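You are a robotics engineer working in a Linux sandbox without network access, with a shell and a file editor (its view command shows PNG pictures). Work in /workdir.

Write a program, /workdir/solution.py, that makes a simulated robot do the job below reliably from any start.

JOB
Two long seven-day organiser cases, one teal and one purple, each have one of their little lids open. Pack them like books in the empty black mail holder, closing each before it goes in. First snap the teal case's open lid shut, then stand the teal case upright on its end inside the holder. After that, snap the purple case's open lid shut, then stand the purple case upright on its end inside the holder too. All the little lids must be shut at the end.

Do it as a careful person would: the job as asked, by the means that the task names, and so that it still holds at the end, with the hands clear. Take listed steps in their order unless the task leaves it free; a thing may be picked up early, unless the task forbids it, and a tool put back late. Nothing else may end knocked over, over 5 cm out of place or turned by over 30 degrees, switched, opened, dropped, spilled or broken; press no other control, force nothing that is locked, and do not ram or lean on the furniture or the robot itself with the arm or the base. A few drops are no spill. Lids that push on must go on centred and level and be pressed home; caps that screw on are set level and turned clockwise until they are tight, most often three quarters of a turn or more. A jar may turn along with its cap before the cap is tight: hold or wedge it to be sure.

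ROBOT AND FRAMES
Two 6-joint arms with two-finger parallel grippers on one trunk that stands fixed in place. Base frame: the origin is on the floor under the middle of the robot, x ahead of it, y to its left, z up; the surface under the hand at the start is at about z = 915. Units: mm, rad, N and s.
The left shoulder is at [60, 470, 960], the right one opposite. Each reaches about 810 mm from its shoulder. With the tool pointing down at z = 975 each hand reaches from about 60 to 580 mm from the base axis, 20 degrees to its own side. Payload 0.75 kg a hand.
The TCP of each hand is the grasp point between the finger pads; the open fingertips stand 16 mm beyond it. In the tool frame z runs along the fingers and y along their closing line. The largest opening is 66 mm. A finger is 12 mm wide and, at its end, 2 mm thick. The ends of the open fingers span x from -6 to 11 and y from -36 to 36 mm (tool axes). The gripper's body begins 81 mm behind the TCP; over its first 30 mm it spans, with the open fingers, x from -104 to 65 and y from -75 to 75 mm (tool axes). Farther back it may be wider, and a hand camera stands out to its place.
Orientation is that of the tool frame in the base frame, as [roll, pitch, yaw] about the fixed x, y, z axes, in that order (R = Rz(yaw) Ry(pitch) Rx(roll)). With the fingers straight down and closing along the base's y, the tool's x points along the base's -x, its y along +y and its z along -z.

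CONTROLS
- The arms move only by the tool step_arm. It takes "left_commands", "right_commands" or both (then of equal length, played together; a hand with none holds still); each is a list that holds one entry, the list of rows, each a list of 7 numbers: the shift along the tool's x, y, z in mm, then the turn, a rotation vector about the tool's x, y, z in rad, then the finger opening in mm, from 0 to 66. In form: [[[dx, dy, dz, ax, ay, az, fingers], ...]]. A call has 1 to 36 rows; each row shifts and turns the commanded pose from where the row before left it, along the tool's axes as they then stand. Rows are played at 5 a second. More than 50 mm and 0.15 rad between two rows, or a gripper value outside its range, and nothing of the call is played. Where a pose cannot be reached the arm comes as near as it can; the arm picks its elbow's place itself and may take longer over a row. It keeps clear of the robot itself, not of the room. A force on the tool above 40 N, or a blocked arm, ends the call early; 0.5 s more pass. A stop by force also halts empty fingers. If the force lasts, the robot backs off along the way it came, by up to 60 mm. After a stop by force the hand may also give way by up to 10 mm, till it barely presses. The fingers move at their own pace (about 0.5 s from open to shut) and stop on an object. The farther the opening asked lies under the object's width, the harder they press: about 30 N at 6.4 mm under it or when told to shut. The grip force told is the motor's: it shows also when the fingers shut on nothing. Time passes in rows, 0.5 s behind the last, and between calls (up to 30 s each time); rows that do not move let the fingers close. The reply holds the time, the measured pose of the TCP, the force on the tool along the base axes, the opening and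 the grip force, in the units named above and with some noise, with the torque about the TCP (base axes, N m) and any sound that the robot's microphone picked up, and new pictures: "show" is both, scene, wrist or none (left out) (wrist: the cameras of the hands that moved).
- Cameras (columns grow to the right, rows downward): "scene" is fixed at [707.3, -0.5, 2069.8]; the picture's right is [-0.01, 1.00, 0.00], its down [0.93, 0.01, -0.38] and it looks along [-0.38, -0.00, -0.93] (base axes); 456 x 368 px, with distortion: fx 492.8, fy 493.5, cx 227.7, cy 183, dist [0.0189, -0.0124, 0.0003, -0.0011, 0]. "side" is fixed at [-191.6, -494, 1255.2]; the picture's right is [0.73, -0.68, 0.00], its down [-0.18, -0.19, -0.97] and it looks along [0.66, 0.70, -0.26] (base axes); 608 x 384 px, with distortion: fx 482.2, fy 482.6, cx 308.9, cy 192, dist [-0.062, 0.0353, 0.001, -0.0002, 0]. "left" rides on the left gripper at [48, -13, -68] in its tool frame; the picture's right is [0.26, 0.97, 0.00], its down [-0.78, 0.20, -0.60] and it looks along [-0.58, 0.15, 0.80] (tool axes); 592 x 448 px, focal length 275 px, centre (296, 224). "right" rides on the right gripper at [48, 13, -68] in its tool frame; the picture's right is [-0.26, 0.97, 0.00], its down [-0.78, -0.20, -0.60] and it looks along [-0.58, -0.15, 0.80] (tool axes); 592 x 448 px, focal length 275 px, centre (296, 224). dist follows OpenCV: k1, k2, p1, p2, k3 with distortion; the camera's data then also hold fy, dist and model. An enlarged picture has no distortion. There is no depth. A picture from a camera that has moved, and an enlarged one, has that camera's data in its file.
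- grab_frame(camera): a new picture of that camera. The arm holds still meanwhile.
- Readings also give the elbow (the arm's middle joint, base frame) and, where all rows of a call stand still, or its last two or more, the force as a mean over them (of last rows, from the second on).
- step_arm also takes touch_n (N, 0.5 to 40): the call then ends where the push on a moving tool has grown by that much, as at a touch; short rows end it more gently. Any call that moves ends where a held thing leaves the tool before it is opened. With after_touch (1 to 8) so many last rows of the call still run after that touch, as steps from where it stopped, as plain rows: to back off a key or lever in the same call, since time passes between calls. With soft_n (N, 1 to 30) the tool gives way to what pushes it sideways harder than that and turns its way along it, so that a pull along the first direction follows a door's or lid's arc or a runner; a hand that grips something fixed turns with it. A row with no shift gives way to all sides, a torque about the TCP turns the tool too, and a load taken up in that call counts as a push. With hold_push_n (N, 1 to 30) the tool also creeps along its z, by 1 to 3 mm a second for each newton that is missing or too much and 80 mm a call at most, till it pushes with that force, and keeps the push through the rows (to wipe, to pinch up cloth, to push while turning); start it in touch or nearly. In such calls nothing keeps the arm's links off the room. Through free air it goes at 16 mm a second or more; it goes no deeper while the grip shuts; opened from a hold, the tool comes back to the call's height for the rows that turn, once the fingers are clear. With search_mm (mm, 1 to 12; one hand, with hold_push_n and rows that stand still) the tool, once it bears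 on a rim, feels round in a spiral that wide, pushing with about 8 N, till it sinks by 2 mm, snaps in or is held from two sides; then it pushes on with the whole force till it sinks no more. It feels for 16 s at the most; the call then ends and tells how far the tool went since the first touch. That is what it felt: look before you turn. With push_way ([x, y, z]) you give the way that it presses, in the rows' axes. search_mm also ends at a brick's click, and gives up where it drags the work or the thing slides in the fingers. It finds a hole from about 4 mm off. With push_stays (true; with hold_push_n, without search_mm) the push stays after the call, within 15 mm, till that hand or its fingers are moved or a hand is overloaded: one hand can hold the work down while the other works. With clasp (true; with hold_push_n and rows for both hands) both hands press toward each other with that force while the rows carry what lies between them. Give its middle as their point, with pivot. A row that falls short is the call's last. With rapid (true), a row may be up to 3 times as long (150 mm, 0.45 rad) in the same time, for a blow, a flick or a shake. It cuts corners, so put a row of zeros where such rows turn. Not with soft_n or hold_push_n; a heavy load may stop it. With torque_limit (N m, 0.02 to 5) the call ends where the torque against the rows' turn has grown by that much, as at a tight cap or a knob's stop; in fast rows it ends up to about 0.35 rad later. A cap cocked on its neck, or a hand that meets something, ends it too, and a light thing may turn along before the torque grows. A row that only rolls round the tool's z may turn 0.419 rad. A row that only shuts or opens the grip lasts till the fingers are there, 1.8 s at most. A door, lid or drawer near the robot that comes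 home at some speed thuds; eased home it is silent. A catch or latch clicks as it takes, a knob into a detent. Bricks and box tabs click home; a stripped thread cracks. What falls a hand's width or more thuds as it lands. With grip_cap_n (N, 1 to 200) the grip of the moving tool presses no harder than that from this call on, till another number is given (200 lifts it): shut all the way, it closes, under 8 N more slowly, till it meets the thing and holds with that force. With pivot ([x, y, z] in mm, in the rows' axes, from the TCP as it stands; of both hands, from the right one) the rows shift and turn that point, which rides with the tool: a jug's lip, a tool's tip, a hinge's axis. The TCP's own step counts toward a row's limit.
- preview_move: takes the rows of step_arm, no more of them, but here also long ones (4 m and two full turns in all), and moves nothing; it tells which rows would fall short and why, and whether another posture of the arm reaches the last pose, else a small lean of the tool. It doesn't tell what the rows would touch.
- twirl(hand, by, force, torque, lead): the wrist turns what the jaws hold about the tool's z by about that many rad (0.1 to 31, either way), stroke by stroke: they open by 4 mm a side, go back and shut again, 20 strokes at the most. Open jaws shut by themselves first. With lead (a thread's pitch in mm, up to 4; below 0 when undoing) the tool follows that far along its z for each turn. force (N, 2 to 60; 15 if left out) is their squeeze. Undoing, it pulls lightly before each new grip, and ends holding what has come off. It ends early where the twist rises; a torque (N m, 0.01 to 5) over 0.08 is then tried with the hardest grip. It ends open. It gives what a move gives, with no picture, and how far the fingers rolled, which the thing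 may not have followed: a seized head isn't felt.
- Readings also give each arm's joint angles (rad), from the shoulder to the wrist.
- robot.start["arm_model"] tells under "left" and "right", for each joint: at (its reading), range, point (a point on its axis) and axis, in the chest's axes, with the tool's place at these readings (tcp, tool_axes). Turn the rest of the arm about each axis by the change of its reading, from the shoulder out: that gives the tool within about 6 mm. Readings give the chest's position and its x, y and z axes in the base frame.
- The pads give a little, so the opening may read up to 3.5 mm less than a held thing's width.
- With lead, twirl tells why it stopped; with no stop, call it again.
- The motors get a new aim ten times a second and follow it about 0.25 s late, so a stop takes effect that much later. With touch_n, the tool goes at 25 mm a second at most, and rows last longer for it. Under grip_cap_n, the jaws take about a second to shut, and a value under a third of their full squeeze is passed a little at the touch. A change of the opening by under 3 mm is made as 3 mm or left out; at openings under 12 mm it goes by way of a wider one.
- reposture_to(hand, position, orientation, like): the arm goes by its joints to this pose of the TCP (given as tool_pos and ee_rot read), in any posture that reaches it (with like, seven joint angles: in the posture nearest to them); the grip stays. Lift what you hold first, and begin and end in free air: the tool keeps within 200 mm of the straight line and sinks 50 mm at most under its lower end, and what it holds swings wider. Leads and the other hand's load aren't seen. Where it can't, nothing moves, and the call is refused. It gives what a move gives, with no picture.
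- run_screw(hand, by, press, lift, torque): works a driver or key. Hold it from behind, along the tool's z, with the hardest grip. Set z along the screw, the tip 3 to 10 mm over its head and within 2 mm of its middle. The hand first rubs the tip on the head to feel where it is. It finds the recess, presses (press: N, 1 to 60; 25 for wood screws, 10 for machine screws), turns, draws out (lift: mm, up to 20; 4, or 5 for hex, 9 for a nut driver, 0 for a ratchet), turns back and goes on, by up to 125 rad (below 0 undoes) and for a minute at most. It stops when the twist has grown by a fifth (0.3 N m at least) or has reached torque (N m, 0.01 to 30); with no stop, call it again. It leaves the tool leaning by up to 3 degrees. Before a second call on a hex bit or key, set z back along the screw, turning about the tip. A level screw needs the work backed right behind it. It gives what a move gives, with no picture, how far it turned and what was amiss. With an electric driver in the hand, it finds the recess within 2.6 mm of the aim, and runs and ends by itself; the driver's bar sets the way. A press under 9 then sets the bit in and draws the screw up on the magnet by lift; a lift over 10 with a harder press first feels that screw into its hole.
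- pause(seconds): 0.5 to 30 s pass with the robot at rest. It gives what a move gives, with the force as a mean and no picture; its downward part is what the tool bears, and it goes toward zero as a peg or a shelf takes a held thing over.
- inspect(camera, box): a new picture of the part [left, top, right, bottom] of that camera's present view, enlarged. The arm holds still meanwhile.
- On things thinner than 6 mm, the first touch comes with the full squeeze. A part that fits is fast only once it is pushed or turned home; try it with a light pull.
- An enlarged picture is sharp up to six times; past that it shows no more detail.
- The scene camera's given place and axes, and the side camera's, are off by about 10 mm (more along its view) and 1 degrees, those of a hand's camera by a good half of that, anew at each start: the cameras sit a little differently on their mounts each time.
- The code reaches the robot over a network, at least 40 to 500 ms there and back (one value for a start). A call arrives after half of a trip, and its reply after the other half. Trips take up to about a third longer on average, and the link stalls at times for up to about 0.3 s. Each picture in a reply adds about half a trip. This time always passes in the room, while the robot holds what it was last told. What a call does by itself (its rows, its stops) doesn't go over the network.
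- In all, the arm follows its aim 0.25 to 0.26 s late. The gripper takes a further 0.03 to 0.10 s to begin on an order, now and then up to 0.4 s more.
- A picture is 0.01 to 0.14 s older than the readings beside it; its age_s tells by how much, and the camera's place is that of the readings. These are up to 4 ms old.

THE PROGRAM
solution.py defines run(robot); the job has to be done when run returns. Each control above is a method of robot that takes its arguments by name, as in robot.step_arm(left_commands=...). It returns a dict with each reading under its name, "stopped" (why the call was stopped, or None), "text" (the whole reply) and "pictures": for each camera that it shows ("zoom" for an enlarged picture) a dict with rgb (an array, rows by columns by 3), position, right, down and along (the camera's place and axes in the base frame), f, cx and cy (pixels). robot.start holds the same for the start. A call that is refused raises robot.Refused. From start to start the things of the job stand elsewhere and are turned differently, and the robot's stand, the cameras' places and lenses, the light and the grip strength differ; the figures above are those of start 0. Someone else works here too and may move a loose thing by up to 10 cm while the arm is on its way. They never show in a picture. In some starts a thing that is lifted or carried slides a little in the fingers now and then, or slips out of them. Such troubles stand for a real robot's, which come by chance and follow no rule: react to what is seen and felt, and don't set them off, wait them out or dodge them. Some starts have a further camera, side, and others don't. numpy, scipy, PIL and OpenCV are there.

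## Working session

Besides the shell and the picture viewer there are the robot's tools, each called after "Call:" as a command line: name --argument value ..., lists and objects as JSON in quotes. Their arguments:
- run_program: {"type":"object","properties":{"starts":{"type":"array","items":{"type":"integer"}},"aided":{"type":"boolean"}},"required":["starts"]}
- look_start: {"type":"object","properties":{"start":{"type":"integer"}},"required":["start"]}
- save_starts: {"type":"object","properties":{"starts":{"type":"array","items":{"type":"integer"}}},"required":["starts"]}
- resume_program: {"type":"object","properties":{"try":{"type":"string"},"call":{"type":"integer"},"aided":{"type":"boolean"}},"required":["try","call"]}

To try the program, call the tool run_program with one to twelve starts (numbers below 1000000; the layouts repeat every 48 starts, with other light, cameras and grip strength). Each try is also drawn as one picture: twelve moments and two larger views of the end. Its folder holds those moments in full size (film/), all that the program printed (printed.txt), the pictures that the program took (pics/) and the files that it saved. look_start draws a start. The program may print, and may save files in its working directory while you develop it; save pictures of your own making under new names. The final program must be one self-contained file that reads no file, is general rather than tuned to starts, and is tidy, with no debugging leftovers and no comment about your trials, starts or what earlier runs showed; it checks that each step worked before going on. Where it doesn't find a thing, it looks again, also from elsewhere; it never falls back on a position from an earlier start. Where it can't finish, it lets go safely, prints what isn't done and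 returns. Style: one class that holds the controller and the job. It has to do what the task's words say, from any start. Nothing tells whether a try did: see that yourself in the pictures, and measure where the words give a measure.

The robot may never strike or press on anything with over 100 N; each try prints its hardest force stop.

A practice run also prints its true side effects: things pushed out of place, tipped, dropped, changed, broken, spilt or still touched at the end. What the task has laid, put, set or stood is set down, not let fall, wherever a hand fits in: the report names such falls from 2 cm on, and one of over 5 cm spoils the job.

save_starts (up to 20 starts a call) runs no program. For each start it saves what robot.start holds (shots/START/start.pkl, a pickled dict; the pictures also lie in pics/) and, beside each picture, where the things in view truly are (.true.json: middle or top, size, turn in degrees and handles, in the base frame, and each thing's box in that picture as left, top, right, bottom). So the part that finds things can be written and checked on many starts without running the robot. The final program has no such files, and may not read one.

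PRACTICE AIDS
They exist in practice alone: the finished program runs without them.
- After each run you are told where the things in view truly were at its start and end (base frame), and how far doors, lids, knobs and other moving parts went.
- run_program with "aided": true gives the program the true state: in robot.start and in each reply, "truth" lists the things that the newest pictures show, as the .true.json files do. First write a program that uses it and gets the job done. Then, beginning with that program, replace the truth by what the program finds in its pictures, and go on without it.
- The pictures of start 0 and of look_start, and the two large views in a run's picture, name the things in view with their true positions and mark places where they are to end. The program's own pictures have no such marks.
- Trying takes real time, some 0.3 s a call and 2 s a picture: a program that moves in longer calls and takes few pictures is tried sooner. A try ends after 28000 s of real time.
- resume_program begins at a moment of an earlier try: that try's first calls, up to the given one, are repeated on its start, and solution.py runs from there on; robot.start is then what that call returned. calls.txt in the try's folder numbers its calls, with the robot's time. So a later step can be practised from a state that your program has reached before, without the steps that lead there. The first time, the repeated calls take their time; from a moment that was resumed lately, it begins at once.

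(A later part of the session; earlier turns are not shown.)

Call:
run_program --starts '[384,386,388,391,397,401,405,408,411,415,424,385]'

```text
start 384: the program ran to its end; ended at 342 s after 209 calls; force stops 0; side effects: none; picture: runs/021_start384/film.png
truly, at the start (base frame, mm): wednesday lid middle [382.0, -46.0, 971.0], turned to 70.0 degrees (shut 0.0, open 110.0); pill organiser middle [385.0, -34.0, 928.0], turned 166.0 degrees; mail holder top [375.0, 120.0, 919.0], turned 0.0 degrees; spare friday lid middle [332.0, -143.0, 971.0], turned to 70.0 degrees (shut 0.0, open 110.0); pill organiser middle [400.0, -130.0, 928.0], turned -180.0 degrees; mail holder middle [375.0, 120.0, 1040.0], turned 0.0 degrees; spare saturday lid middle [298.0, -122.0, 943.0], turned to -0.0 degrees (shut 0.0, open 110.0); saturday lid middle [288.0, -2.0, 943.0], turned to -0.0 degrees (shut 0.0, open 110.0); spare thursday lid middle [366.0, -122.0, 943.0], turned to -0.0 degrees (shut 0.0, open 110.0); friday lid middle [321.0, -10.0, 943.0], turned to -0.0 degrees (shut 0.0, open 110.0); spare wednesday lid middle [400.0, -122.0, 943.0], turned to -0.0 degrees (shut 0.0, open 110.0); thursday lid middle [354.0, -18.0, 943.0], turned to -0.0 degrees (shut 0.0, open 110.0); sun lotion tube middle [405.0, -265.0, 965.0], turned -155.0 degrees; spare tuesday lid middle [434.0, -122.0, 943.0], turned to -0.0 degrees (shut 0.0, open 110.0); hand cream tube middle [470.0, -245.0, 982.0], turned -165.0 degrees; spare monday lid middle [468.0, -122.0, 943.0], turned to -0.0 degrees (shut 0.0, open 110.0)
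truly, at the end (base frame, mm): wednesday lid middle [437.0, 111.0, 1038.0], turned to 0.0 degrees (shut 0.0, open 110.0); pill organiser middle [432.0, 128.0, 1038.0], turned 90.0 degrees; mail holder top [375.0, 120.0, 919.0], turned 0.0 degrees; spare friday lid middle [345.0, 115.0, 1106.0], turned to 0.0 degrees (shut 0.0, open 110.0); pill organiser middle [337.0, 130.0, 1038.0], turned 90.0 degrees; spare saturday lid middle [345.0, 115.0, 1140.0], turned to 0.0 degrees (shut 0.0, open 110.0); spare thursday lid middle [345.0, 115.0, 1072.0], turned to 0.0 degrees (shut 0.0, open 110.0); spare wednesday lid middle [345.0, 115.0, 1038.0], turned to 0.0 degrees (shut 0.0, open 110.0)
truly, parts that move: wednesday lid turns from 0 (shut) to 110 (open) degrees: 70 at the start, -0 to 70 on the way, 0 at the end; spare friday lid turns from 0 (shut) to 110 (open) degrees: 70 at the start, -0 to 70 on the way, 0 at the end; spare saturday lid turns from 0 (shut) to 110 (open) degrees: -0 at the start, -0 to -0 on the way, 0 at the end; saturday lid turns from 0 (shut) to 110 (open) degrees: -0 at the start, -0 to -0 on the way, 0 at the end; spare thursday lid turns from 0 (shut) to 110 (open) degrees: -0 at the start, -0 to -0 on the way, 0 at the end; friday lid turns from 0 (shut) to 110 (open) degrees: -0 at the start, -0 to -0 on the way, 0 at the end; spare wednesday lid turns from 0 (shut) to 110 (open) degrees: -0 at the start, -0 to -0 on the way, 0 at the end; thursday lid turns from 0 (shut) to 110 (open) degrees: -0 at the start, -0 to -0 on the way, 0 at the end

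start 386: the program ran to its end; ended at 701 s after 424 calls; force stops 0; side effects: none; picture: runs/021_start386/film.png
truly, at the start (base frame, mm): wednesday lid middle [449.0, 206.0, 971.0], turned to 70.0 degrees (shut 0.0, open 110.0); pill organiser middle [440.0, 215.0, 928.0], turned -134.0 degrees; mail holder top [251.0, 279.0, 919.0], turned 45.0 degrees; spare friday lid middle [406.0, 63.0, 971.0], turned to 70.0 degrees (shut 0.0, open 110.0); pill organiser middle [445.0, 120.0, 928.0], turned -135.0 degrees; mail holder middle [251.0, 279.0, 1040.0], turned 45.0 degrees; thursday lid middle [410.0, 196.0, 943.0], turned to -0.0 degrees (shut 0.0, open 110.0); friday lid middle [387.0, 171.0, 943.0], turned to -0.0 degrees (shut 0.0, open 110.0); saturday lid middle [364.0, 147.0, 943.0], turned to -0.0 degrees (shut 0.0, open 110.0); tuesday lid middle [457.0, 245.0, 943.0], turned to -0.0 degrees (shut 0.0, open 110.0); monday lid middle [481.0, 270.0, 943.0], turned to -0.0 degrees (shut 0.0, open 110.0); sunday lid middle [504.0, 295.0, 943.0], turned to -0.0 degrees (shut 0.0, open 110.0); spare tuesday lid middle [464.0, 150.0, 943.0], turned to -0.0 degrees (shut 0.0, open 110.0); spare wednesday lid middle [440.0, 126.0, 943.0], turned to -0.0 degrees (shut 0.0, open 110.0); spare monday lid middle [488.0, 174.0, 943.0], turned to -0.0 degrees (shut 0.0, open 110.0); spare thursday lid middle [416.0, 102.0, 943.0], turned to -0.0 degrees (shut 0.0, open 110.0)
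truly, at the end (base frame, mm): wednesday lid middle [216.0, 230.0, 1038.0], turned to 0.0 degrees (shut 0.0, open 110.0); pill organiser middle [204.0, 243.0, 1038.0], turned 140.0 degrees; mail holder top [251.0, 279.0, 919.0], turned 45.0 degrees; spare friday lid middle [298.0, 306.0, 970.0], turned to 0.0 degrees (shut 0.0, open 110.0); pill organiser middle [293.0, 323.0, 1038.0], turned -39.0 degrees; friday lid middle [216.0, 230.0, 1106.0], turned to 0.0 degrees (shut 0.0, open 110.0); saturday lid middle [216.0, 230.0, 1140.0], turned to 0.0 degrees (shut 0.0, open 110.0); thursday lid middle [216.0, 230.0, 1072.0], turned to 0.0 degrees (shut 0.0, open 110.0); tuesday lid middle [216.0, 230.0, 1004.0], turned to 0.0 degrees (shut 0.0, open 110.0); mail holder middle [251.0, 279.0, 1040.0], turned 45.0 degrees; monday lid middle [216.0, 230.0, 970.0], turned to 0.0 degrees (shut 0.0, open 110.0); sunday lid middle [216.0, 230.0, 936.0], turned to 0.0 degrees (shut 0.0, open 110.0); spare monday lid middle [298.0, 306.0, 1106.0], turned to 0.0 degrees (shut 0.0, open 110.0); spare sunday lid middle [298.0, 306.0, 1140.0], turned to 0.0 degrees (shut 0.0, open 110.0); spare tuesday lid middle [298.0, 306.0, 1072.0], turned to 0.0 degrees (shut 0.0, open 110.0); spare wednesday lid middle [298.0, 306.0, 1038.0], turned to -0.0 degrees (shut 0.0, open 110.0)
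truly, parts that move: wednesday lid turns from 0 (shut) to 110 (open) degrees: 70 at the start, -0 to 70.1 on the way, 0 at the end; spare friday lid turns from 0 (shut) to 110 (open) degrees: 70 at the start, -0 to 70 on the way, 0 at the end; thursday lid turns from 0 (shut) to 110 (open) degrees: -0 at the start, -0 to -0 on the way, 0 at the end; friday lid turns from 0 (shut) to 110 (open) degrees: -0 at the start, -0 to -0 on the way, 0 at the end; saturday lid turns from 0 (shut) to 110 (open) degrees: -0 at the start, -0 to -0 on the way, 0 at the end; tuesday lid turns from 0 (shut) to 110 (open) degrees: -0 at the start, -0 to -0 on the way, 0 at the end; monday lid turns from 0 (shut) to 110 (open) degrees: -0 at the start, -0 to -0 on the way, 0 at the end; sunday lid turns from 0 (shut) to 110 (open) degrees: -0 at the start, -0 to -0 on the way, 0 at the end
setback: the purple case is not seen where it should be

start 388: the program ran to its end; ended at 378 s after 233 calls; force stops 1, the hardest at 40 N; side effects: none; picture: runs/021_start388/film.png
truly, at the start (base frame, mm): wednesday lid middle [397.0, 42.0, 971.0], turned to 70.0 degrees (shut 0.0, open 110.0); pill organiser middle [402.0, 31.0, 928.0], turned 24.0 degrees; mail holder top [433.0, 167.0, 919.0], turned -2.0 degrees; spare friday lid middle [382.0, -93.0, 971.0], turned to 70.0 degrees (shut 0.0, open 110.0); pill organiser middle [450.0, -80.0, 928.0], turned -180.0 degrees; spare saturday lid middle [348.0, -72.0, 943.0], turned to -0.0 degrees (shut 0.0, open 110.0); sunday lid middle [312.0, -18.0, 943.0], turned to -0.0 degrees (shut 0.0, open 110.0); monday lid middle [343.0, -4.0, 943.0], turned to -0.0 degrees (shut 0.0, open 110.0); spare thursday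 lid middle [416.0, -72.0, 943.0], turned to -0.0 degrees (shut 0.0, open 110.0); tuesday lid middle [374.0, 10.0, 943.0], turned to -0.0 degrees (shut 0.0, open 110.0); spare wednesday lid middle [450.0, -72.0, 943.0], turned to -0.0 degrees (shut 0.0, open 110.0); sun lotion tube middle [455.0, -215.0, 965.0], turned -155.0 degrees; thursday lid middle [436.0, 38.0, 943.0], turned to -0.0 degrees (shut 0.0, open 110.0); spare tuesday lid middle [484.0, -72.0, 943.0], turned to -0.0 degrees (shut 0.0, open 110.0); friday lid middle [467.0, 52.0, 943.0], turned to -0.0 degrees (shut 0.0, open 110.0); spare monday lid middle [518.0, -72.0, 943.0], turned to -0.0 degrees (shut 0.0, open 110.0)
truly, at the end (base frame, mm): wednesday lid middle [455.0, 150.0, 1038.0], turned to 0.0 degrees (shut 0.0, open 110.0); pill organiser middle [466.0, 163.0, 1038.0], turned -81.0 degrees; mail holder top [433.0, 167.0, 919.0], turned -2.0 degrees; spare friday lid middle [376.0, 161.0, 1106.0], turned to 0.0 degrees (shut 0.0, open 110.0); pill organiser middle [371.0, 178.0, 1038.0], turned 96.0 degrees; spare saturday lid middle [376.0, 161.0, 1140.0], turned to 0.0 degrees (shut 0.0, open 110.0); spare thursday lid middle [376.0, 161.0, 1072.0], turned to 0.0 degrees (shut 0.0, open 110.0); spare wednesday lid middle [376.0, 161.0, 1038.0], turned to -0.0 degrees (shut 0.0, open 110.0); spare tuesday lid middle [376.0, 161.0, 1004.0], turned to 0.0 degrees (shut 0.0, open 110.0); spare monday lid middle [376.0, 161.0, 970.0], turned to -0.0 degrees (shut 0.0, open 110.0); spare sunday lid middle [376.0, 161.0, 936.0], turned to 0.0 degrees (shut 0.0, open 110.0)
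truly, parts that move: wednesday lid turns from 0 (shut) to 110 (open) degrees: 70 at the start, -0 to 70 on the way, 0 at the end; spare friday lid turns from 0 (shut) to 110 (open) degrees: 70 at the start, -0 to 70 on the way, 0 at the end; spare saturday lid turns from 0 (shut) to 110 (open) degrees: -0 at the start, -0 to -0 on the way, 0 at the end; sunday lid turns from 0 (shut) to 110 (open) degrees: -0 at the start, -0 to -0 on the way, 0 at the end; monday lid turns from 0 (shut) to 110 (open) degrees: -0 at the start, -0 to -0 on the way, 0 at the end; spare thursday lid turns from 0 (shut) to 110 (open) degrees: -0 at the start, -0 to -0 on the way, 0 at the end; tuesday lid turns from 0 (shut) to 110 (open) degrees: -0 at the start, -0 to -0 on the way, 0 at the end; spare wednesday lid turns from 0 (shut) to 110 (open) degrees: -0 at the start, -0 to -0 on the way, -0 at the end

start 391: the program ran to its end; ended at 936 s after 437 calls; force stops 0; side effects: none; picture: runs/021_start391/film.png
truly, at the start (base frame, mm): wednesday lid middle [512.0, -22.0, 971.0], turned to 70.0 degrees (shut 0.0, open 110.0); pill organiser middle [514.0, -34.0, 928.0], turned 8.0 degrees; mail holder top [475.0, 120.0, 919.0], turned 0.0 degrees; spare friday lid middle [569.0, -107.0, 971.0], turned to 70.0 degrees (shut 0.0, open 110.0); pill organiser middle [501.0, -118.0, 928.0], turned -1.0 degrees; spare sunday lid middle [399.0, -124.0, 943.0], turned to -0.0 degrees (shut 0.0, open 110.0); spare monday lid middle [433.0, -125.0, 943.0], turned to -0.0 degrees (shut 0.0, open 110.0); mail holder middle [475.0, 120.0, 1040.0], turned 0.0 degrees; sunday lid middle [414.0, -56.0, 943.0], turned to -0.0 degrees (shut 0.0, open 110.0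); spare tuesday lid middle [467.0, -125.0, 943.0], turned to -0.0 degrees (shut 0.0, open 110.0); monday lid middle [448.0, -52.0, 943.0], turned to -0.0 degrees (shut 0.0, open 110.0); spare wednesday lid middle [501.0, -126.0, 943.0], turned to -0.0 degrees (shut 0.0, open 110.0); sun lotion tube middle [505.0, -265.0, 965.0], turned -155.0 degrees; tuesday lid middle [481.0, -47.0, 943.0], turned to -0.0 degrees (shut 0.0, open 110.0); spare thursday lid middle [535.0, -127.0, 943.0], turned to -0.0 degrees (shut 0.0, open 110.0); hand cream tube middle [570.0, -245.0, 982.0], turned -165.0 degrees
truly, at the end (base frame, mm): wednesday lid middle [540.0, 127.0, 1038.0], turned to 0.0 degrees (shut 0.0, open 110.0); pill organiser middle [529.0, 114.0, 1038.0], turned -70.0 degrees; mail holder top [475.0, 120.0, 919.0], turned 0.0 degrees; spare friday lid middle [435.0, 104.0, 968.0], turned to 0.0 degrees (shut 0.0, open 110.0); pill organiser middle [445.0, 99.0, 1038.0], turned 91.0 degrees
truly, parts that move: wednesday lid turns from 0 (shut) to 110 (open) degrees: 70 at the start, -0 to 70 on the way, 0 at the end; spare friday lid turns from 0 (shut) to 110 (open) degrees: 70 at the start, -0 to 70 on the way, 0 at the end; spare sunday lid turns from 0 (shut) to 110 (open) degrees: -0 at the start, -0 to -0 on the way, 0 at the end; spare monday lid turns from 0 (shut) to 110 (open) degrees: -0 at the start, -0 to -0 on the way, 0 at the end; sunday lid turns from 0 (shut) to 110 (open) degrees: -0 at the start, -0 to -0 on the way, 0 at the end; spare tuesday lid turns from 0 (shut) to 110 (open) degrees: -0 at the start, -0 to -0 on the way, 0 at the end; monday lid turns from 0 (shut) to 110 (open) degrees: -0 at the start, -0 to -0 on the way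, 0 at the end; spare wednesday lid turns from 0 (shut) to 110 (open) degrees: -0 at the start, -0 to -0 on the way, -0 at the end
setback: the teal case has slipped out of the fingers
setback: the purple case is not seen where it should be
setback: the purple case is not seen where it should be
setback: the purple case is not seen where it should be
setback: the purple case is not seen where it should be
setback: the purple case is not seen where it should be
setback: the purple case is not seen where it should be
not done: the purple case doesn't stand in the holder

start 397: the simulator could not run this start; take another

start 401: the program ran to its end; ended at 907 s after 517 calls; force stops 0; side effects: none; picture: runs/021_start401/film.png
truly, at the start (base frame, mm): wednesday lid middle [366.0, 227.0, 971.0], turned to 70.0 degrees (shut 0.0, open 110.0); pill organiser middle [371.0, 216.0, 928.0], turned 24.0 degrees; mail holder top [286.0, 315.0, 919.0], turned 45.0 degrees; spare friday lid middle [498.0, 193.0, 971.0], turned to 70.0 degrees (shut 0.0, open 110.0); pill organiser middle [465.0, 132.0, 928.0], turned 51.0 degrees; mail holder middle [286.0, 315.0, 1040.0], turned 45.0 degrees; sunday lid middle [281.0, 167.0, 943.0], turned to -0.0 degrees (shut 0.0, open 110.0); monday lid middle [312.0, 181.0, 943.0], turned to -0.0 degrees (shut 0.0, open 110.0); tuesday lid middle [343.0, 195.0, 943.0], turned to -0.0 degrees (shut 0.0, open 110.0); thursday lid middle [406.0, 222.0, 943.0], turned to -0.0 degrees (shut 0.0, open 110.0); friday lid middle [437.0, 235.0, 943.0], turned to -0.0 degrees (shut 0.0, open 110.0); spare sunday lid middle [406.0, 48.0, 943.0], turned to -0.0 degrees (shut 0.0, open 110.0); spare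 monday lid middle [428.0, 74.0, 943.0], turned to -0.0 degrees (shut 0.0, open 110.0); saturday lid middle [468.0, 249.0, 943.0], turned to -0.0 degrees (shut 0.0, open 110.0); spare tuesday lid middle [449.0, 101.0, 943.0], turned to -0.0 degrees (shut 0.0, open 110.0); spare wednesday lid middle [471.0, 127.0, 943.0], turned to -0.0 degrees (shut 0.0, open 110.0)
truly, at the end (base frame, mm): wednesday lid middle [257.0, 262.0, 1038.0], turned to 0.0 degrees (shut 0.0, open 110.0); pill organiser middle [240.0, 267.0, 1038.0], turned 138.0 degrees; spare friday lid middle [333.0, 345.0, 970.0], turned to 0.0 degrees (shut 0.0, open 110.0); pill organiser middle [328.0, 361.0, 1038.0], turned -38.0 degrees; friday lid middle [257.0, 262.0, 1106.0], turned to 0.0 degrees (shut 0.0, open 110.0); saturday lid middle [257.0, 262.0, 1140.0], turned to 0.0 degrees (shut 0.0, open 110.0); thursday lid middle [257.0, 262.0, 1072.0], turned to 0.0 degrees (shut 0.0, open 110.0); tuesday lid middle [257.0, 262.0, 1004.0], turned to 0.0 degrees (shut 0.0, open 110.0); monday lid middle [257.0, 262.0, 970.0], turned to 0.0 degrees (shut 0.0, open 110.0); mail holder middle [286.0, 315.0, 1040.0], turned 45.0 degrees; sunday lid middle [257.0, 262.0, 936.0], turned to 0.0 degrees (shut 0.0, open 110.0); spare monday lid middle [333.0, 345.0, 1106.0], turned to 0.0 degrees (shut 0.0, open 110.0); spare sunday lid middle [333.0, 345.0, 1140.0], turned to 0.0 degrees (shut 0.0, open 110.0); spare tuesday lid middle [333.0, 345.0, 1072.0], turned to -0.0 degrees (shut 0.0, open 110.0); spare wednesday lid middle [333.0, 345.0, 1038.0], turned to 0.0 degrees (shut 0.0, open 110.0); spare thursday lid middle [333.0, 345.0, 1004.0], turned to -0.0 degrees (shut 0.0, open 110.0)
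truly, parts that move: wednesday lid turns from 0 (shut) to 110 (open) degrees: 70 at the start, -0 to 70 on the way, 0 at the end; spare friday lid turns from 0 (shut) to 110 (open) degrees: 70 at the start, -0 to 70 on the way, 0 at the end; sunday lid turns from 0 (shut) to 110 (open) degrees: -0 at the start, -0 to -0 on the way, 0 at the end; monday lid turns from 0 (shut) to 110 (open) degrees: -0 at the start, -0 to -0 on the way, 0 at the end; tuesday lid turns from 0 (shut) to 110 (open) degrees: -0 at the start, -0 to -0 on the way, 0 at the end; thursday lid turns from 0 (shut) to 110 (open) degrees: -0 at the start, -0 to -0 on the way, 0 at the end; friday lid turns from 0 (shut) to 110 (open) degrees: -0 at the start, -0 to -0 on the way, 0 at the end; spare sunday lid turns from 0 (shut) to 110 (open) degrees: -0 at the start, -0 to -0 on the way, 0 at the end
setback: the purple case is not seen where it should be
setback: the purple case has slipped out of the fingers

start 405: the program ran to its end; ended at 398 s after 220 calls; force stops 0; side effects: none; picture: runs/021_start405/film.png
truly, at the start (base frame, mm): wednesday lid middle [465.0, -103.0, 971.0], turned to 70.0 degrees (shut 0.0, open 110.0); pill organiser middle [464.0, -115.0, 928.0], turned -6.0 degrees; mail holder top [375.0, 20.0, 919.0], turned 0.0 degrees; spare friday lid middle [306.0, -210.0, 971.0], turned to 70.0 degrees (shut 0.0, open 110.0); pill organiser middle [374.0, -198.0, 928.0], turned 179.0 degrees; spare saturday lid middle [272.0, -189.0, 943.0], turned to -0.0 degrees (shut 0.0, open 110.0); spare thursday lid middle [340.0, -190.0, 943.0], turned to -0.0 degrees (shut 0.0, open 110.0); spare wednesday lid middle [374.0, -190.0, 943.0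], turned to -0.0 degrees (shut 0.0, open 110.0); spare tuesday lid middle [408.0, -190.0, 943.0], turned to -0.0 degrees (shut 0.0, open 110.0); sunday lid middle [362.0, -112.0, 943.0], turned to -0.0 degrees (shut 0.0, open 110.0); monday lid middle [395.0, -116.0, 943.0], turned to -0.0 degrees (shut 0.0, open 110.0); spare monday lid middle [442.0, -191.0, 943.0], turned to -0.0 degrees (shut 0.0, open 110.0); sun lotion tube middle [405.0, -365.0, 965.0], turned -155.0 degrees; tuesday lid middle [429.0, -120.0, 943.0], turned to -0.0 degrees (shut 0.0, open 110.0); hand cream tube middle [470.0, -345.0, 982.0], turned -165.0 degrees; spare sunday lid middle [476.0, -191.0, 943.0], turned to -0.0 degrees (shut 0.0, open 110.0)
truly, at the end (base frame, mm): wednesday lid middle [441.0, 11.0, 1038.0], turned to 0.0 degrees (shut 0.0, open 110.0); pill organiser middle [433.0, 27.0, 1038.0], turned 89.0 degrees; spare friday lid middle [338.0, 11.0, 970.0], turned to 0.0 degrees (shut 0.0, open 110.0); pill organiser middle [347.0, 27.0, 1038.0], turned -89.0 degrees
truly, parts that move: wednesday lid turns from 0 (shut) to 110 (open) degrees: 70 at the start, -0 to 70 on the way, 0 at the end; spare friday lid turns from 0 (shut) to 110 (open) degrees: 70 at the start, -0 to 70 on the way, 0 at the end; spare saturday lid turns from 0 (shut) to 110 (open) degrees: -0 at the start, -0 to -0 on the way, 0 at the end; spare thursday lid turns from 0 (shut) to 110 (open) degrees: -0 at the start, -0 to -0 on the way, 0 at the end; spare wednesday lid turns from 0 (shut) to 110 (open) degrees: -0 at the start, -0 to -0 on the way, 0 at the end; spare tuesday lid turns from 0 (shut) to 110 (open) degrees: -0 at the start, -0 to -0 on the way, 0 at the end; sunday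 lid turns from 0 (shut) to 110 (open) degrees: -0 at the start, -0 to -0 on the way, 0 at the end; monday lid turns from 0 (shut) to 110 (open) degrees: -0 at the start, -0 to -0 on the way, 0 at the end

start 408: the program ran to its end; ended at 553 s after 339 calls; force stops 0; side effects: none; picture: runs/021_start408/film.png
truly, at the start (base frame, mm): wednesday lid middle [533.0, 154.0, 971.0], turned to 70.0 degrees (shut 0.0, open 110.0); pill organiser middle [527.0, 166.0, 928.0], turned -154.0 degrees; mail holder top [314.0, 135.0, 919.0], turned 48.0 degrees; spare friday lid middle [439.0, -85.0, 971.0], turned to 70.0 degrees (shut 0.0, open 110.0); pill organiser middle [485.0, -34.0, 928.0], turned -143.0 degrees; mail holder middle [314.0, 135.0, 1040.0], turned 48.0 degrees; spare saturday lid middle [399.0, -89.0, 943.0], turned to -0.0 degrees (shut 0.0, open 110.0); saturday lid middle [432.0, 129.0, 943.0], turned to -0.0 degrees (shut 0.0, open 110.0); friday lid middle [463.0, 144.0, 943.0], turned to -0.0 degrees (shut 0.0, open 110.0); thursday lid middle [493.0, 158.0, 943.0], turned to -0.0 degrees (shut 0.0, open 110.0); spare thursday lid middle [453.0, -48.0, 943.0], turned to -0.0 degrees (shut 0.0, open 110.0); tuesday lid middle [555.0, 188.0, 943.0], turned to -0.0 degrees (shut 0.0, open 110.0); spare wednesday lid middle [480.0, -27.0, 943.0], turned to -0.0 degrees (shut 0.0, open 110.0); monday lid middle [585.0, 202.0, 943.0], turned to -0.0 degrees (shut 0.0, open 110.0); supper plan note middle [562.0, 435.0, 1100.0], turned -45.0 degrees; spare tuesday lid middle [507.0, -7.0, 943.0], turned to -0.0 degrees (shut 0.0, open 110.0)
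truly, at the end (base frame, mm): wednesday lid middle [334.0, 139.0, 1038.0], turned to 0.0 degrees (shut 0.0, open 110.0); pill organiser middle [337.0, 156.0, 1038.0], turned 60.0 degrees; mail holder top [314.0, 135.0, 919.0], turned 48.0 degrees; spare friday lid middle [282.0, 86.0, 1106.0], turned to 0.0 degrees (shut 0.0, open 110.0); pill organiser middle [267.0, 94.0, 1038.0], turned 144.0 degrees; spare saturday lid middle [282.0, 86.0, 1140.0], turned to 0.0 degrees (shut 0.0, open 110.0); spare thursday lid middle [282.0, 86.0, 1072.0], turned to 0.0 degrees (shut 0.0, open 110.0); spare wednesday lid middle [282.0, 86.0, 1038.0], turned to 0.0 degrees (shut 0.0, open 110.0); mail holder middle [314.0, 135.0, 1040.0], turned 48.0 degrees; spare tuesday lid middle [282.0, 86.0, 1004.0], turned to 0.0 degrees (shut 0.0, open 110.0); sunday lid middle [334.0, 139.0, 1140.0], turned to 0.0 degrees (shut 0.0, open 110.0); monday lid middle [334.0, 139.0, 1106.0], turned to 0.0 degrees (shut 0.0, open 110.0); tuesday lid middle [334.0, 139.0, 1072.0], turned to 0.0 degrees (shut 0.0, open 110.0); spare monday lid middle [282.0, 86.0, 970.0], turned to 0.0 degrees (shut 0.0, open 110.0); thursday lid middle [334.0, 139.0, 1004.0], turned to 0.0 degrees (shut 0.0, open 110.0); spare sunday lid middle [282.0, 86.0, 936.0], turned to 0.0 degrees (shut 0.0, open 110.0)
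truly, parts that move: wednesday lid turns from 0 (shut) to 110 (open) degrees: 70 at the start, -0 to 70 on the way, 0 at the end; spare friday lid turns from 0 (shut) to 110 (open) degrees: 70 at the start, -0 to 70 on the way, 0 at the end; spare saturday lid turns from 0 (shut) to 110 (open) degrees: -0 at the start, -0 to -0 on the way, 0 at the end; saturday lid turns from 0 (shut) to 110 (open) degrees: -0 at the start, -0 to -0 on the way, 0 at the end; friday lid turns from 0 (shut) to 110 (open) degrees: -0 at the start, -0 to -0 on the way, 0 at the end; thursday lid turns from 0 (shut) to 110 (open) degrees: -0 at the start, -0 to -0 on the way, 0 at the end; spare thursday lid turns from 0 (shut) to 110 (open) degrees: -0 at the start, -0 to -0 on the way, 0 at the end; tuesday lid turns from 0 (shut) to 110 (open) degrees: -0 at the start, -0 to -0 on the way, 0 at the end

start 411: the simulator could not run this start; take another

start 415: the program ran to its end; ended at 552 s after 258 calls; force stops 0; side effects: none; picture: runs/021_start415/film.png
truly, at the start (base frame, mm): wednesday lid middle [448.0, -137.0, 971.0], turned to 70.0 degrees (shut 0.0, open 110.0); pill organiser middle [450.0, -125.0, 928.0], turned 170.0 degrees; mail holder top [325.0, -30.0, 919.0], turned 0.0 degrees; spare friday lid middle [378.0, -268.0, 971.0], turned to 70.0 degrees (shut 0.0, open 110.0); pill organiser middle [309.0, -263.0, 928.0], turned -15.0 degrees; spare tuesday lid middle [274.0, -262.0, 943.0], turned to -0.0 degrees (shut 0.0, open 110.0); spare wednesday lid middle [307.0, -271.0, 943.0], turned to -0.0 degrees (shut 0.0, open 110.0); spare monday lid middle [241.0, -253.0, 943.0], turned to -0.0 degrees (shut 0.0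, open 110.0); spare thursday lid middle [340.0, -280.0, 943.0], turned to -0.0 degrees (shut 0.0, open 110.0); spare sunday lid middle [208.0, -245.0, 943.0], turned to -0.0 degrees (shut 0.0, open 110.0); sun lotion tube middle [355.0, -415.0, 965.0], turned -155.0 degrees; hand cream tube middle [420.0, -395.0, 982.0], turned -165.0 degrees; spare saturday lid middle [405.0, -297.0, 943.0], turned to -0.0 degrees (shut 0.0, open 110.0); craft glue bottle middle [405.0, -500.0, 990.0], turned -180.0 degrees; saturday lid middle [351.0, -100.0, 943.0], turned to -0.0 degrees (shut 0.0, open 110.0); friday lid middle [384.0, -106.0, 943.0], turned to -0.0 degrees (shut 0.0, open 110.0)
truly, at the end (base frame, mm): wednesday lid middle [380.0, -37.0, 1038.0], turned to 0.0 degrees (shut 0.0, open 110.0); pill organiser middle [386.0, -21.0, 1038.0], turned -88.0 degrees; spare friday lid middle [287.0, -34.0, 970.0], turned to 0.0 degrees (shut 0.0, open 110.0); pill organiser middle [297.0, -20.0, 1038.0], turned -87.0 degrees; spare sunday lid middle [287.0, -34.0, 1140.0], turned to 0.0 degrees (shut 0.0, open 110.0); spare monday lid middle [287.0, -34.0, 1106.0], turned to 0.0 degrees (shut 0.0, open 110.0); spare tuesday lid middle [287.0, -34.0, 1072.0], turned to 0.0 degrees (shut 0.0, open 110.0); spare wednesday lid middle [287.0, -34.0, 1038.0], turned to 0.0 degrees (shut 0.0, open 110.0); spare thursday lid middle [287.0, -34.0, 1004.0], turned to 0.0 degrees (shut 0.0, open 110.0); spare saturday lid middle [287.0, -34.0, 936.0], turned to 0.0 degrees (shut 0.0, open 110.0); mail holder middle [325.0, -28.0, 1040.0], turned 1.0 degrees; monday lid middle [380.0, -37.0, 1106.0], turned to 0.0 degrees (shut 0.0, open 110.0); sunday lid middle [380.0, -37.0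, 1140.0], turned to 0.0 degrees (shut 0.0, open 110.0); tuesday lid middle [380.0, -37.0, 1072.0], turned to 0.0 degrees (shut 0.0, open 110.0); thursday lid middle [380.0, -37.0, 1004.0], turned to 0.0 degrees (shut 0.0, open 110.0)
truly, parts that move: wednesday lid turns from 0 (shut) to 110 (open) degrees: 70 at the start, -0 to 70 on the way, 0 at the end; spare friday lid turns from 0 (shut) to 110 (open) degrees: 70 at the start, -0 to 70 on the way, 0 at the end; spare tuesday lid turns from 0 (shut) to 110 (open) degrees: -0 at the start, -0 to -0 on the way, 0 at the end; spare wednesday lid turns from 0 (shut) to 110 (open) degrees: -0 at the start, -0 to -0 on the way, 0 at the end; spare monday lid turns from 0 (shut) to 110 (open) degrees: -0 at the start, -0 to -0 on the way, 0 at the end; spare thursday lid turns from 0 (shut) to 110 (open) degrees: -0 at the start, -0 to -0 on the way, 0 at the end; spare sunday lid turns from 0 (shut) to 110 (open) degrees: -0 at the start, -0 to -0 on the way, 0 at the end; spare saturday lid turns from 0 (shut) to 110 (open) degrees: -0 at the start, -0 to -0 on the way, 0 at the end

start 424: the program ran to its end; ended at 726 s after 455 calls; force stops 0; side effects: none; picture: runs/021_start424/film.png
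truly, at the start (base frame, mm): wednesday lid middle [305.0, 273.0, 971.0], turned to 70.0 degrees (shut 0.0, open 110.0); pill organiser middle [315.0, 266.0, 928.0], turned 55.0 degrees; mail holder top [216.0, 315.0, 919.0], turned 45.0 degrees; spare friday lid middle [396.0, 168.0, 971.0], turned to 70.0 degrees (shut 0.0, open 110.0); pill organiser middle [443.0, 218.0, 928.0], turned -144.0 degrees; mail holder middle [216.0, 315.0, 1040.0], turned 45.0 degrees; thursday lid middle [342.0, 289.0, 943.0], turned to -0.0 degrees (shut 0.0, open 110.0); friday lid middle [361.0, 317.0, 943.0], turned to -0.0 degrees (shut 0.0, open 110.0); tuesday lid middle [303.0, 233.0, 943.0], turned to -0.0 degrees (shut 0.0, open 110.0); saturday lid middle [381.0, 345.0, 943.0], turned to -0.0 degrees (shut 0.0, open 110.0); monday lid middle [283.0, 206.0, 943.0], turned to -0.0 degrees (shut 0.0, open 110.0); sunday lid middle [263.0, 178.0, 943.0], turned to -0.0 degrees (shut 0.0, open 110.0); spare saturday lid middle [356.0, 165.0, 943.0], turned to -0.0 degrees (shut 0.0, open 110.0); spare thursday lid middle [411.0, 205.0, 943.0], turned to -0.0 degrees (shut 0.0, open 110.0); spare wednesday lid middle [439.0, 225.0, 943.0], turned to -0.0 degrees (shut 0.0, open 110.0); spare tuesday lid middle [466.0, 245.0, 943.0], turned to -0.0 degrees (shut 0.0, open 110.0)
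truly, at the end (base frame, mm): wednesday lid middle [254.0, 351.0, 1038.0], turned to 0.0 degrees (shut 0.0, open 110.0); pill organiser middle [271.0, 346.0, 1038.0], turned 154.0 degrees; mail holder top [216.0, 311.0, 919.0], turned 46.0 degrees; spare friday lid middle [174.0, 259.0, 970.0], turned to 0.0 degrees (shut 0.0, open 110.0); pill organiser middle [181.0, 275.0, 1038.0], turned -36.0 degrees; spare monday lid middle [174.0, 259.0, 1106.0], turned to 0.0 degrees (shut 0.0, open 110.0); spare sunday lid middle [174.0, 259.0, 1140.0], turned to -0.0 degrees (shut 0.0, open 110.0); spare tuesday lid middle [174.0, 259.0, 1072.0], turned to 0.0 degrees (shut 0.0, open 110.0); spare wednesday lid middle [174.0, 259.0, 1038.0], turned to 0.0 degrees (shut 0.0, open 110.0); spare thursday lid middle [174.0, 259.0, 1004.0], turned to 0.0 degrees (shut 0.0, open 110.0); mail holder middle [216.0, 311.0, 1040.0], turned 46.0 degrees; spare saturday lid middle [174.0, 259.0, 936.0], turned to 0.0 degrees (shut 0.0, open 110.0); friday lid middle [254.0, 351.0, 1106.0], turned to 0.0 degrees (shut 0.0, open 110.0); saturday lid middle [254.0, 351.0, 1140.0], turned to 0.0 degrees (shut 0.0, open 110.0); thursday lid middle [254.0, 351.0, 1072.0], turned to 0.0 degrees (shut 0.0, open 110.0); tuesday lid middle [254.0, 351.0, 1004.0], turned to 0.0 degrees (shut 0.0, open 110.0)
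truly, parts that move: wednesday lid turns from 0 (shut) to 110 (open) degrees: 70 at the start, -0 to 70 on the way, 0 at the end; spare friday lid turns from 0 (shut) to 110 (open) degrees: 70 at the start, -0 to 70 on the way, 0 at the end; thursday lid turns from 0 (shut) to 110 (open) degrees: -0 at the start, -0 to -0 on the way, 0 at the end; friday lid turns from 0 (shut) to 110 (open) degrees: -0 at the start, -0 to -0 on the way, 0 at the end; tuesday lid turns from 0 (shut) to 110 (open) degrees: -0 at the start, -0 to -0 on the way, 0 at the end; saturday lid turns from 0 (shut) to 110 (open) degrees: -0 at the start, -0 to -0 on the way, 0 at the end; monday lid turns from 0 (shut) to 110 (open) degrees: -0 at the start, -0 to -0 on the way, 0 at the end; sunday lid turns from 0 (shut) to 110 (open) degrees: -0 at the start, -0 to -0 on the way, 0 at the end
setback: the teal case can't go in as it is held

start 385: the program ran to its end; ended at 489 s after 301 calls; force stops 0; side effects: none; picture: runs/021_start385/film.png
truly, at the start (base frame, mm): wednesday lid middle [515.0, 84.0, 971.0], turned to 70.0 degrees (shut 0.0, open 110.0); pill organiser middle [508.0, 95.0, 928.0], turned -151.0 degrees; mail holder top [392.0, 138.0, 919.0], turned 45.0 degrees; spare friday lid middle [570.0, 22.0, 971.0], turned to 70.0 degrees (shut 0.0, open 110.0); pill organiser middle [555.0, -46.0, 928.0], turned 67.0 degrees; mail holder middle [392.0, 138.0, 1040.0], turned 45.0 degrees; saturday lid middle [415.0, 53.0, 943.0], turned to -0.0 degrees (shut 0.0, open 110.0); friday lid middle [445.0, 69.0, 943.0], turned to -0.0 degrees (shut 0.0, open 110.0); thursday lid middle [475.0, 86.0, 943.0], turned to -0.0 degrees (shut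 0.0, open 110.0); spare sunday lid middle [523.0, -143.0, 943.0], turned to -0.0 degrees (shut 0.0, open 110.0); spare monday lid middle [536.0, -112.0, 943.0], turned to -0.0 degrees (shut 0.0, open 110.0); tuesday lid middle [534.0, 119.0, 943.0], turned to -0.0 degrees (shut 0.0, open 110.0); spare tuesday lid middle [549.0, -80.0, 943.0], turned to -0.0 degrees (shut 0.0, open 110.0); spare wednesday lid middle [563.0, -49.0, 943.0], turned to -0.0 degrees (shut 0.0, open 110.0); monday lid middle [564.0, 136.0, 943.0], turned to -0.0 degrees (shut 0.0, open 110.0); spare thursday lid middle [576.0, -18.0, 943.0], turned to -0.0 degrees (shut 0.0, open 110.0)
truly, at the end (base frame, mm): wednesday lid middle [417.0, 147.0, 1038.0], turned to 0.0 degrees (shut 0.0, open 110.0); pill organiser middle [407.0, 161.0, 1038.0], turned 147.0 degrees; mail holder top [392.0, 138.0, 919.0], turned 45.0 degrees; spare friday lid middle [358.0, 77.0, 970.0], turned to 0.0 degrees (shut 0.0, open 110.0); pill organiser middle [358.0, 94.0, 1038.0], turned -32.0 degrees; spare monday lid middle [358.0, 77.0, 1106.0], turned to 0.0 degrees (shut 0.0, open 110.0); spare sunday lid middle [358.0, 77.0, 1140.0], turned to 0.0 degrees (shut 0.0, open 110.0); spare tuesday lid middle [358.0, 77.0, 1072.0], turned to 0.0 degrees (shut 0.0, open 110.0); spare wednesday lid middle [358.0, 77.0, 1038.0], turned to 0.0 degrees (shut 0.0, open 110.0)
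truly, parts that move: wednesday lid turns from 0 (shut) to 110 (open) degrees: 70 at the start, -0 to 70 on the way, 0 at the end; spare friday lid turns from 0 (shut) to 110 (open) degrees: 70 at the start, -0 to 70 on the way, 0 at the end; saturday lid turns from 0 (shut) to 110 (open) degrees: -0 at the start, -0 to -0 on the way, 0 at the end; friday lid turns from 0 (shut) to 110 (open) degrees: -0 at the start, -0 to -0 on the way, 0 at the end; thursday lid turns from 0 (shut) to 110 (open) degrees: -0 at the start, -0 to -0 on the way, 0 at the end; spare sunday lid turns from 0 (shut) to 110 (open) degrees: -0 at the start, -0 to -0 on the way, 0 at the end; spare monday lid turns from 0 (shut) to 110 (open) degrees: -0 at the start, -0 to -0 on the way, 0 at the end; tuesday lid turns from 0 (shut) to 110 (open) degrees: -0 at the start, -0 to -0 on the way, 0 at the end
```

```bash
cd /workdir; cut -c1-220 runs/021_start391/trace.txt | grep -v '^ *move\|^ *play' | tail -90
```

```text
   look #309 h:70/161,169/193,13/20 t:18/21,9/11,31/33 p:0/69,0/25,36/100 skew(-3 2 1|-1.2 0.0 -4.3)
survey  #309 t=512
  found teal #316 True (527 102 1039|-61.6 74.5 61.2) {} PACKED 18/21,113/116 
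  found purple #316 True (455 112 1038|96.9 67.2 -85.9) {}  106/154,131/203 
take purple #316 t=527
  plan_standing 2s right risk 0.7 pick 0.2 face 0 from (-20,-10,96) grasp [-71.  -4.  24.] z[ 0.  0. -1.] x[1. 0. 0.] slot [-27.7  15.1] facing 80 tilt 0
      q3=0.65@0 m0.20
  plan_standing 4s left risk 7.6 pick 4.6 face 1 from (-20,-10,96) grasp [-104.6   -1.    17. ] z[ 0.5  0.9 -0. ] x[ 0.9 -0.5  0. ] goal (-40,-215,-15)
  plan_standing 6s left risk 583.8 pick 580.8 face 2 from (-20,-10,96) grasp [-70.9   0.    0.6] z[-0.3  0.   1. ] x[1.  0.  0.3] slot [-50.6 -17.7] facing -130 tilt 15
      q5=2.05@7 m0.15 fH=17@4 cW=5@3
  plan_standing 5s none
   look #326 h:74/151,119/127,23/29 t:17/21,83/86,38/38 p:93/138,0/0,46/132 skew(-2 1 2|-0.3 -1.5 -4.9)
   look #329 h:9/14 t:37/39 p:39/130 skew(-2 1 2|-0.3 -1.3 -4.9)
PRINT setback: the purple case is not seen where it should be
back_off  #329 t=580
survey  #331 t=588
  found teal #338 True (527 102 1039|-61.9 74.4 61.0) {} PACKED 20/21,113/115 
  found purple #338 True (457 115 1039|98.5 67.7 -84.9) {}  101/152,133/202 
take purple #338 t=598
  plan_standing 3s right risk 0.8 pick 0.4 face 0 from (-18,-7,92) grasp [-65.  -4.  24.] z[ 0.  0. -1.] x[-1.  0.  0.] slot [-27.7  15.1] facing 80 tilt 0
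      q3=0.70@0 m0.25
  plan_standing 4s left risk 7.1 pick 4.2 face 1 from (-18,-7,92) grasp [-104.6   -1.    17. ] z[ 0.5  0.9 -0. ] x[ 0.9 -0.5  0. ] goal (-40,-215,-15)
  plan_standing 6s left risk 553.5 pick 550.0 face 2 from (-18,-7,92) grasp [-65.1   0.    2.1] z[-0.3  0.   1. ] x[-1.  -0.  -0.3] slot [-80.9 -14. ] facing -150 tilt -0
      q5=1.92@7 m0.28 fH=11@6 cW=4@4
  plan_standing 3s none
   look #347 h:72/151,121/128,104/122 t:18/21,87/90,49/52 p:97/135,53/109,40/122 skew(7 -2 1|0.5 1.6 -4.4)
   look #349 h:80/109 t:40/41 p:45/138 skew(6 -1 1|0.5 1.6 -4.2)
PRINT setback: the purple case is not seen where it should be
back_off  #349 t=647
survey  #351 t=654
  found teal #358 True (526 102 1039|-61.7 74.7 61.3) {} PACKED 19/21,100/103 
  found purple #358 True (458 117 1039|99.8 68.7 -83.7) {}  99/151,136/201 
take purple #358 t=666
  plan_standing 2s right risk 0.9 pick 0.3 face 0 from (-17,-5,90) grasp [-105.   -4.   24.] z[ 0.  0. -1.] x[1. 0. 0.] slot [-27.7  15.1] facing 80 tilt 15
      q5=0.47@1 m0.32
  plan_standing 3s left risk 6.5 pick 3.5 face 1 from (-17,-5,90) grasp [-104.6   -1.    17. ] z[ 0.5  0.9 -0. ] x[ 0.9 -0.5  0. ] goal (-40,-215,-15)
  plan_standing 3s left risk 626.7 pick 623.0 face 2 from (-17,-5,90) grasp [-36.9   0.    0.6] z[-0.3  0.   1. ] x[1.  0.  0.3] slot [-80.9 -14. ] facing -150 tilt -0
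      q5=1.89@7 m0.31 fH=11@3 cW=4@4
  plan_standing 3s none
   look #367 h:72/151,113/121,5/21 t:18/21,60/62,23/29 p:96/137,0/0,31/90 skew(-0 3 0|0.5 -0.4 -4.4)
   look #369 h:5/19 t:22/28 p:27/80 skew(-0 3 0|0.4 -0.3 -4.3)
PRINT setback: the purple case is not seen where it should be
back_off  #369 t=710
survey  #371 t=718
  found teal #379 True (526 101 1039|-62.1 74.5 61.5) {} PACKED 20/21,82/84 
  found purple #379 True (459 118 1039|100.3 68.8 -83.4) {}  101/152,138/201 
take purple #379 t=729
  plan_standing 2s right risk 1.2 pick 0.5 face 0 from (-17,-4,89) grasp [-99.  -4.  24.] z[ 0.  0. -1.] x[-1.  0.  0.] slot [-27.7  15.1] facing 80 tilt 15
      q5=0.44@1 m0.29
  plan_standing 3s left risk 6.5 pick 3.6 face 1 from (-17,-4,89) grasp [-104.6   -1.    17. ] z[ 0.5  0.9 -0. ] x[ 0.9 -0.5  0. ] goal (-40,-215,-15)
  plan_standing 3s left risk 593.3 pick 589.7 face 2 from (-17,-4,89) grasp [-36.9   0.    0.6] z[-0.3  0.   1. ] x[1.  0.  0.3] slot [-80.9 -14. ] facing -150 tilt -0
      q5=1.89@7 m0.31 fH=11@3 cW=4@2
  plan_standing 4s none
   look #388 h:70/151,129/137,87/120 t:18/21,61/65,44/50 p:96/138,21/66,55/163 skew(5 -1 1|0.6 1.8 -4.4)
   look #393 h:71/107 t:46/46 p:56/166 skew(5 -2 1|0.7 1.5 -4.4)
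PRINT setback: the purple case is not seen where it should be
back_off  #393 t=783
survey  #395 t=791
  found teal #402 True (526 102 1039|-61.7 74.7 61.3) {} PACKED 20/21,100/103 
  found purple #402 True (459 118 1039|100.6 69.0 -83.3) {}  100/152,138/201 
take purple #402 t=803
  plan_standing 3s right risk 2.1 pick 1.0 face 0 from (-17,-3,88) grasp [-70.6  -4.   23. ] z[ 0.5  0.  -0.9] x[0.9 0.  0.5] slot [-24.6  13.2] facing 70 tilt 30
      q3=0.67@5 m0.22 fH=17@4 cW=16@0
  plan_standing 4s left risk 6.4 pick 3.5 face 1 from (-17,-3,88) grasp [-104.6   -1.    17. ] z[ 0.5  0.9 -0. ] x[ 0.9 -0.5  0. ] goal (-40,-215,-15)
  plan_standing 6s left risk 618.1 pick 614.4 face 2 from (-17,-3,88) grasp [-36.9   0.    0.6] z[-0.3  0.   1. ] x[1.  0.  0.3] slot [-80.9 -14. ] facing -150 tilt -0
      q5=1.89@7 m0.31 fH=11@5 cW=4@4
  plan_standing 6s none
   look #410 h:72/151,161/183,35/43 t:18/21,41/44,27/27 p:96/138,26/29,49/120 skew(4 4 1|-0.7 -0.7 -4.8)
   look #412 h:33/38 t:28/28 p:45/126 skew(5 4 1|-0.4 -0.2 -4.9)
PRINT setback: the purple case is not seen where it should be
back_off  #412 t=852
survey  #414 t=860
  found teal #418 True (526 102 1039|-61.8 74.6 61.3) {} PACKED 20/21,100/103 
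  found purple #418 True (459 118 1040|100.9 69.1 -83.1) {}  101/151,135/200 
take purple #418 t=866
  plan_standing 4s right risk 2.2 pick 1.2 face 0 from (-16,-3,88) grasp [-36.6  -4.   23. ] z[ 0.5  0.  -0.9] x[0.9 0.  0.5] slot [-24.6  13.2] facing 70 tilt 30
      q5=0.44@1 m0.29 fH=17@5 cW=16@6
  plan_standing 4s left risk 6.2 pick 3.3 face 1 from (-16,-3,88) grasp [-104.6   -1.    17. ] z[ 0.5  0.9 -0. ] x[ 0.9 -0.5  0. ] goal (-40,-215,-15)
  plan_standing 6s left risk 613.4 pick 609.8 face 2 from (-16,-3,88) grasp [-36.9   0.    0.6] z[-0.3  0.   1. ] x[1.  0.  0.3] slot [-80.9 -14. ] facing -150 tilt -0
      q5=1.89@7 m0.30 fH=11@3 cW=4@3
  plan_standing 5s none
   look #426 h:74/150,132/160,37/66 t:18/21,58/67,27/27 p:92/138,0/0,54/158 skew(3 5 1|-0.7 -0.9 -4.7)
   look #428 h:52/65 t:27/27 p:52/166 skew(2 5 0|-0.5 -0.2 -4.3)
PRINT setback: the purple case is not seen where it should be
back_off  #428 t=918
survey  #430 t=926
  found teal #437 True (526 101 1039|-61.9 74.5 61.1) {} PACKED 20/21,112/116 
  found purple #437 True (459 119 1040|100.8 69.2 -83.0) {}  101/151,131/201 
PRINT not done: the purple case doesn't stand in the holder
end #437 real 2923s {'grab_frame:scene': (1, 1.1), 'grab_frame:side': (1, 1.0), 'inspect:scene': (45, 1.3), 'inspect:side': (45, 1.1), 'step_arm:': (274, 8.0), 'grab_frame:left': (5, 1.1), 'grab_frame:right': (66, 1.0)}
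```

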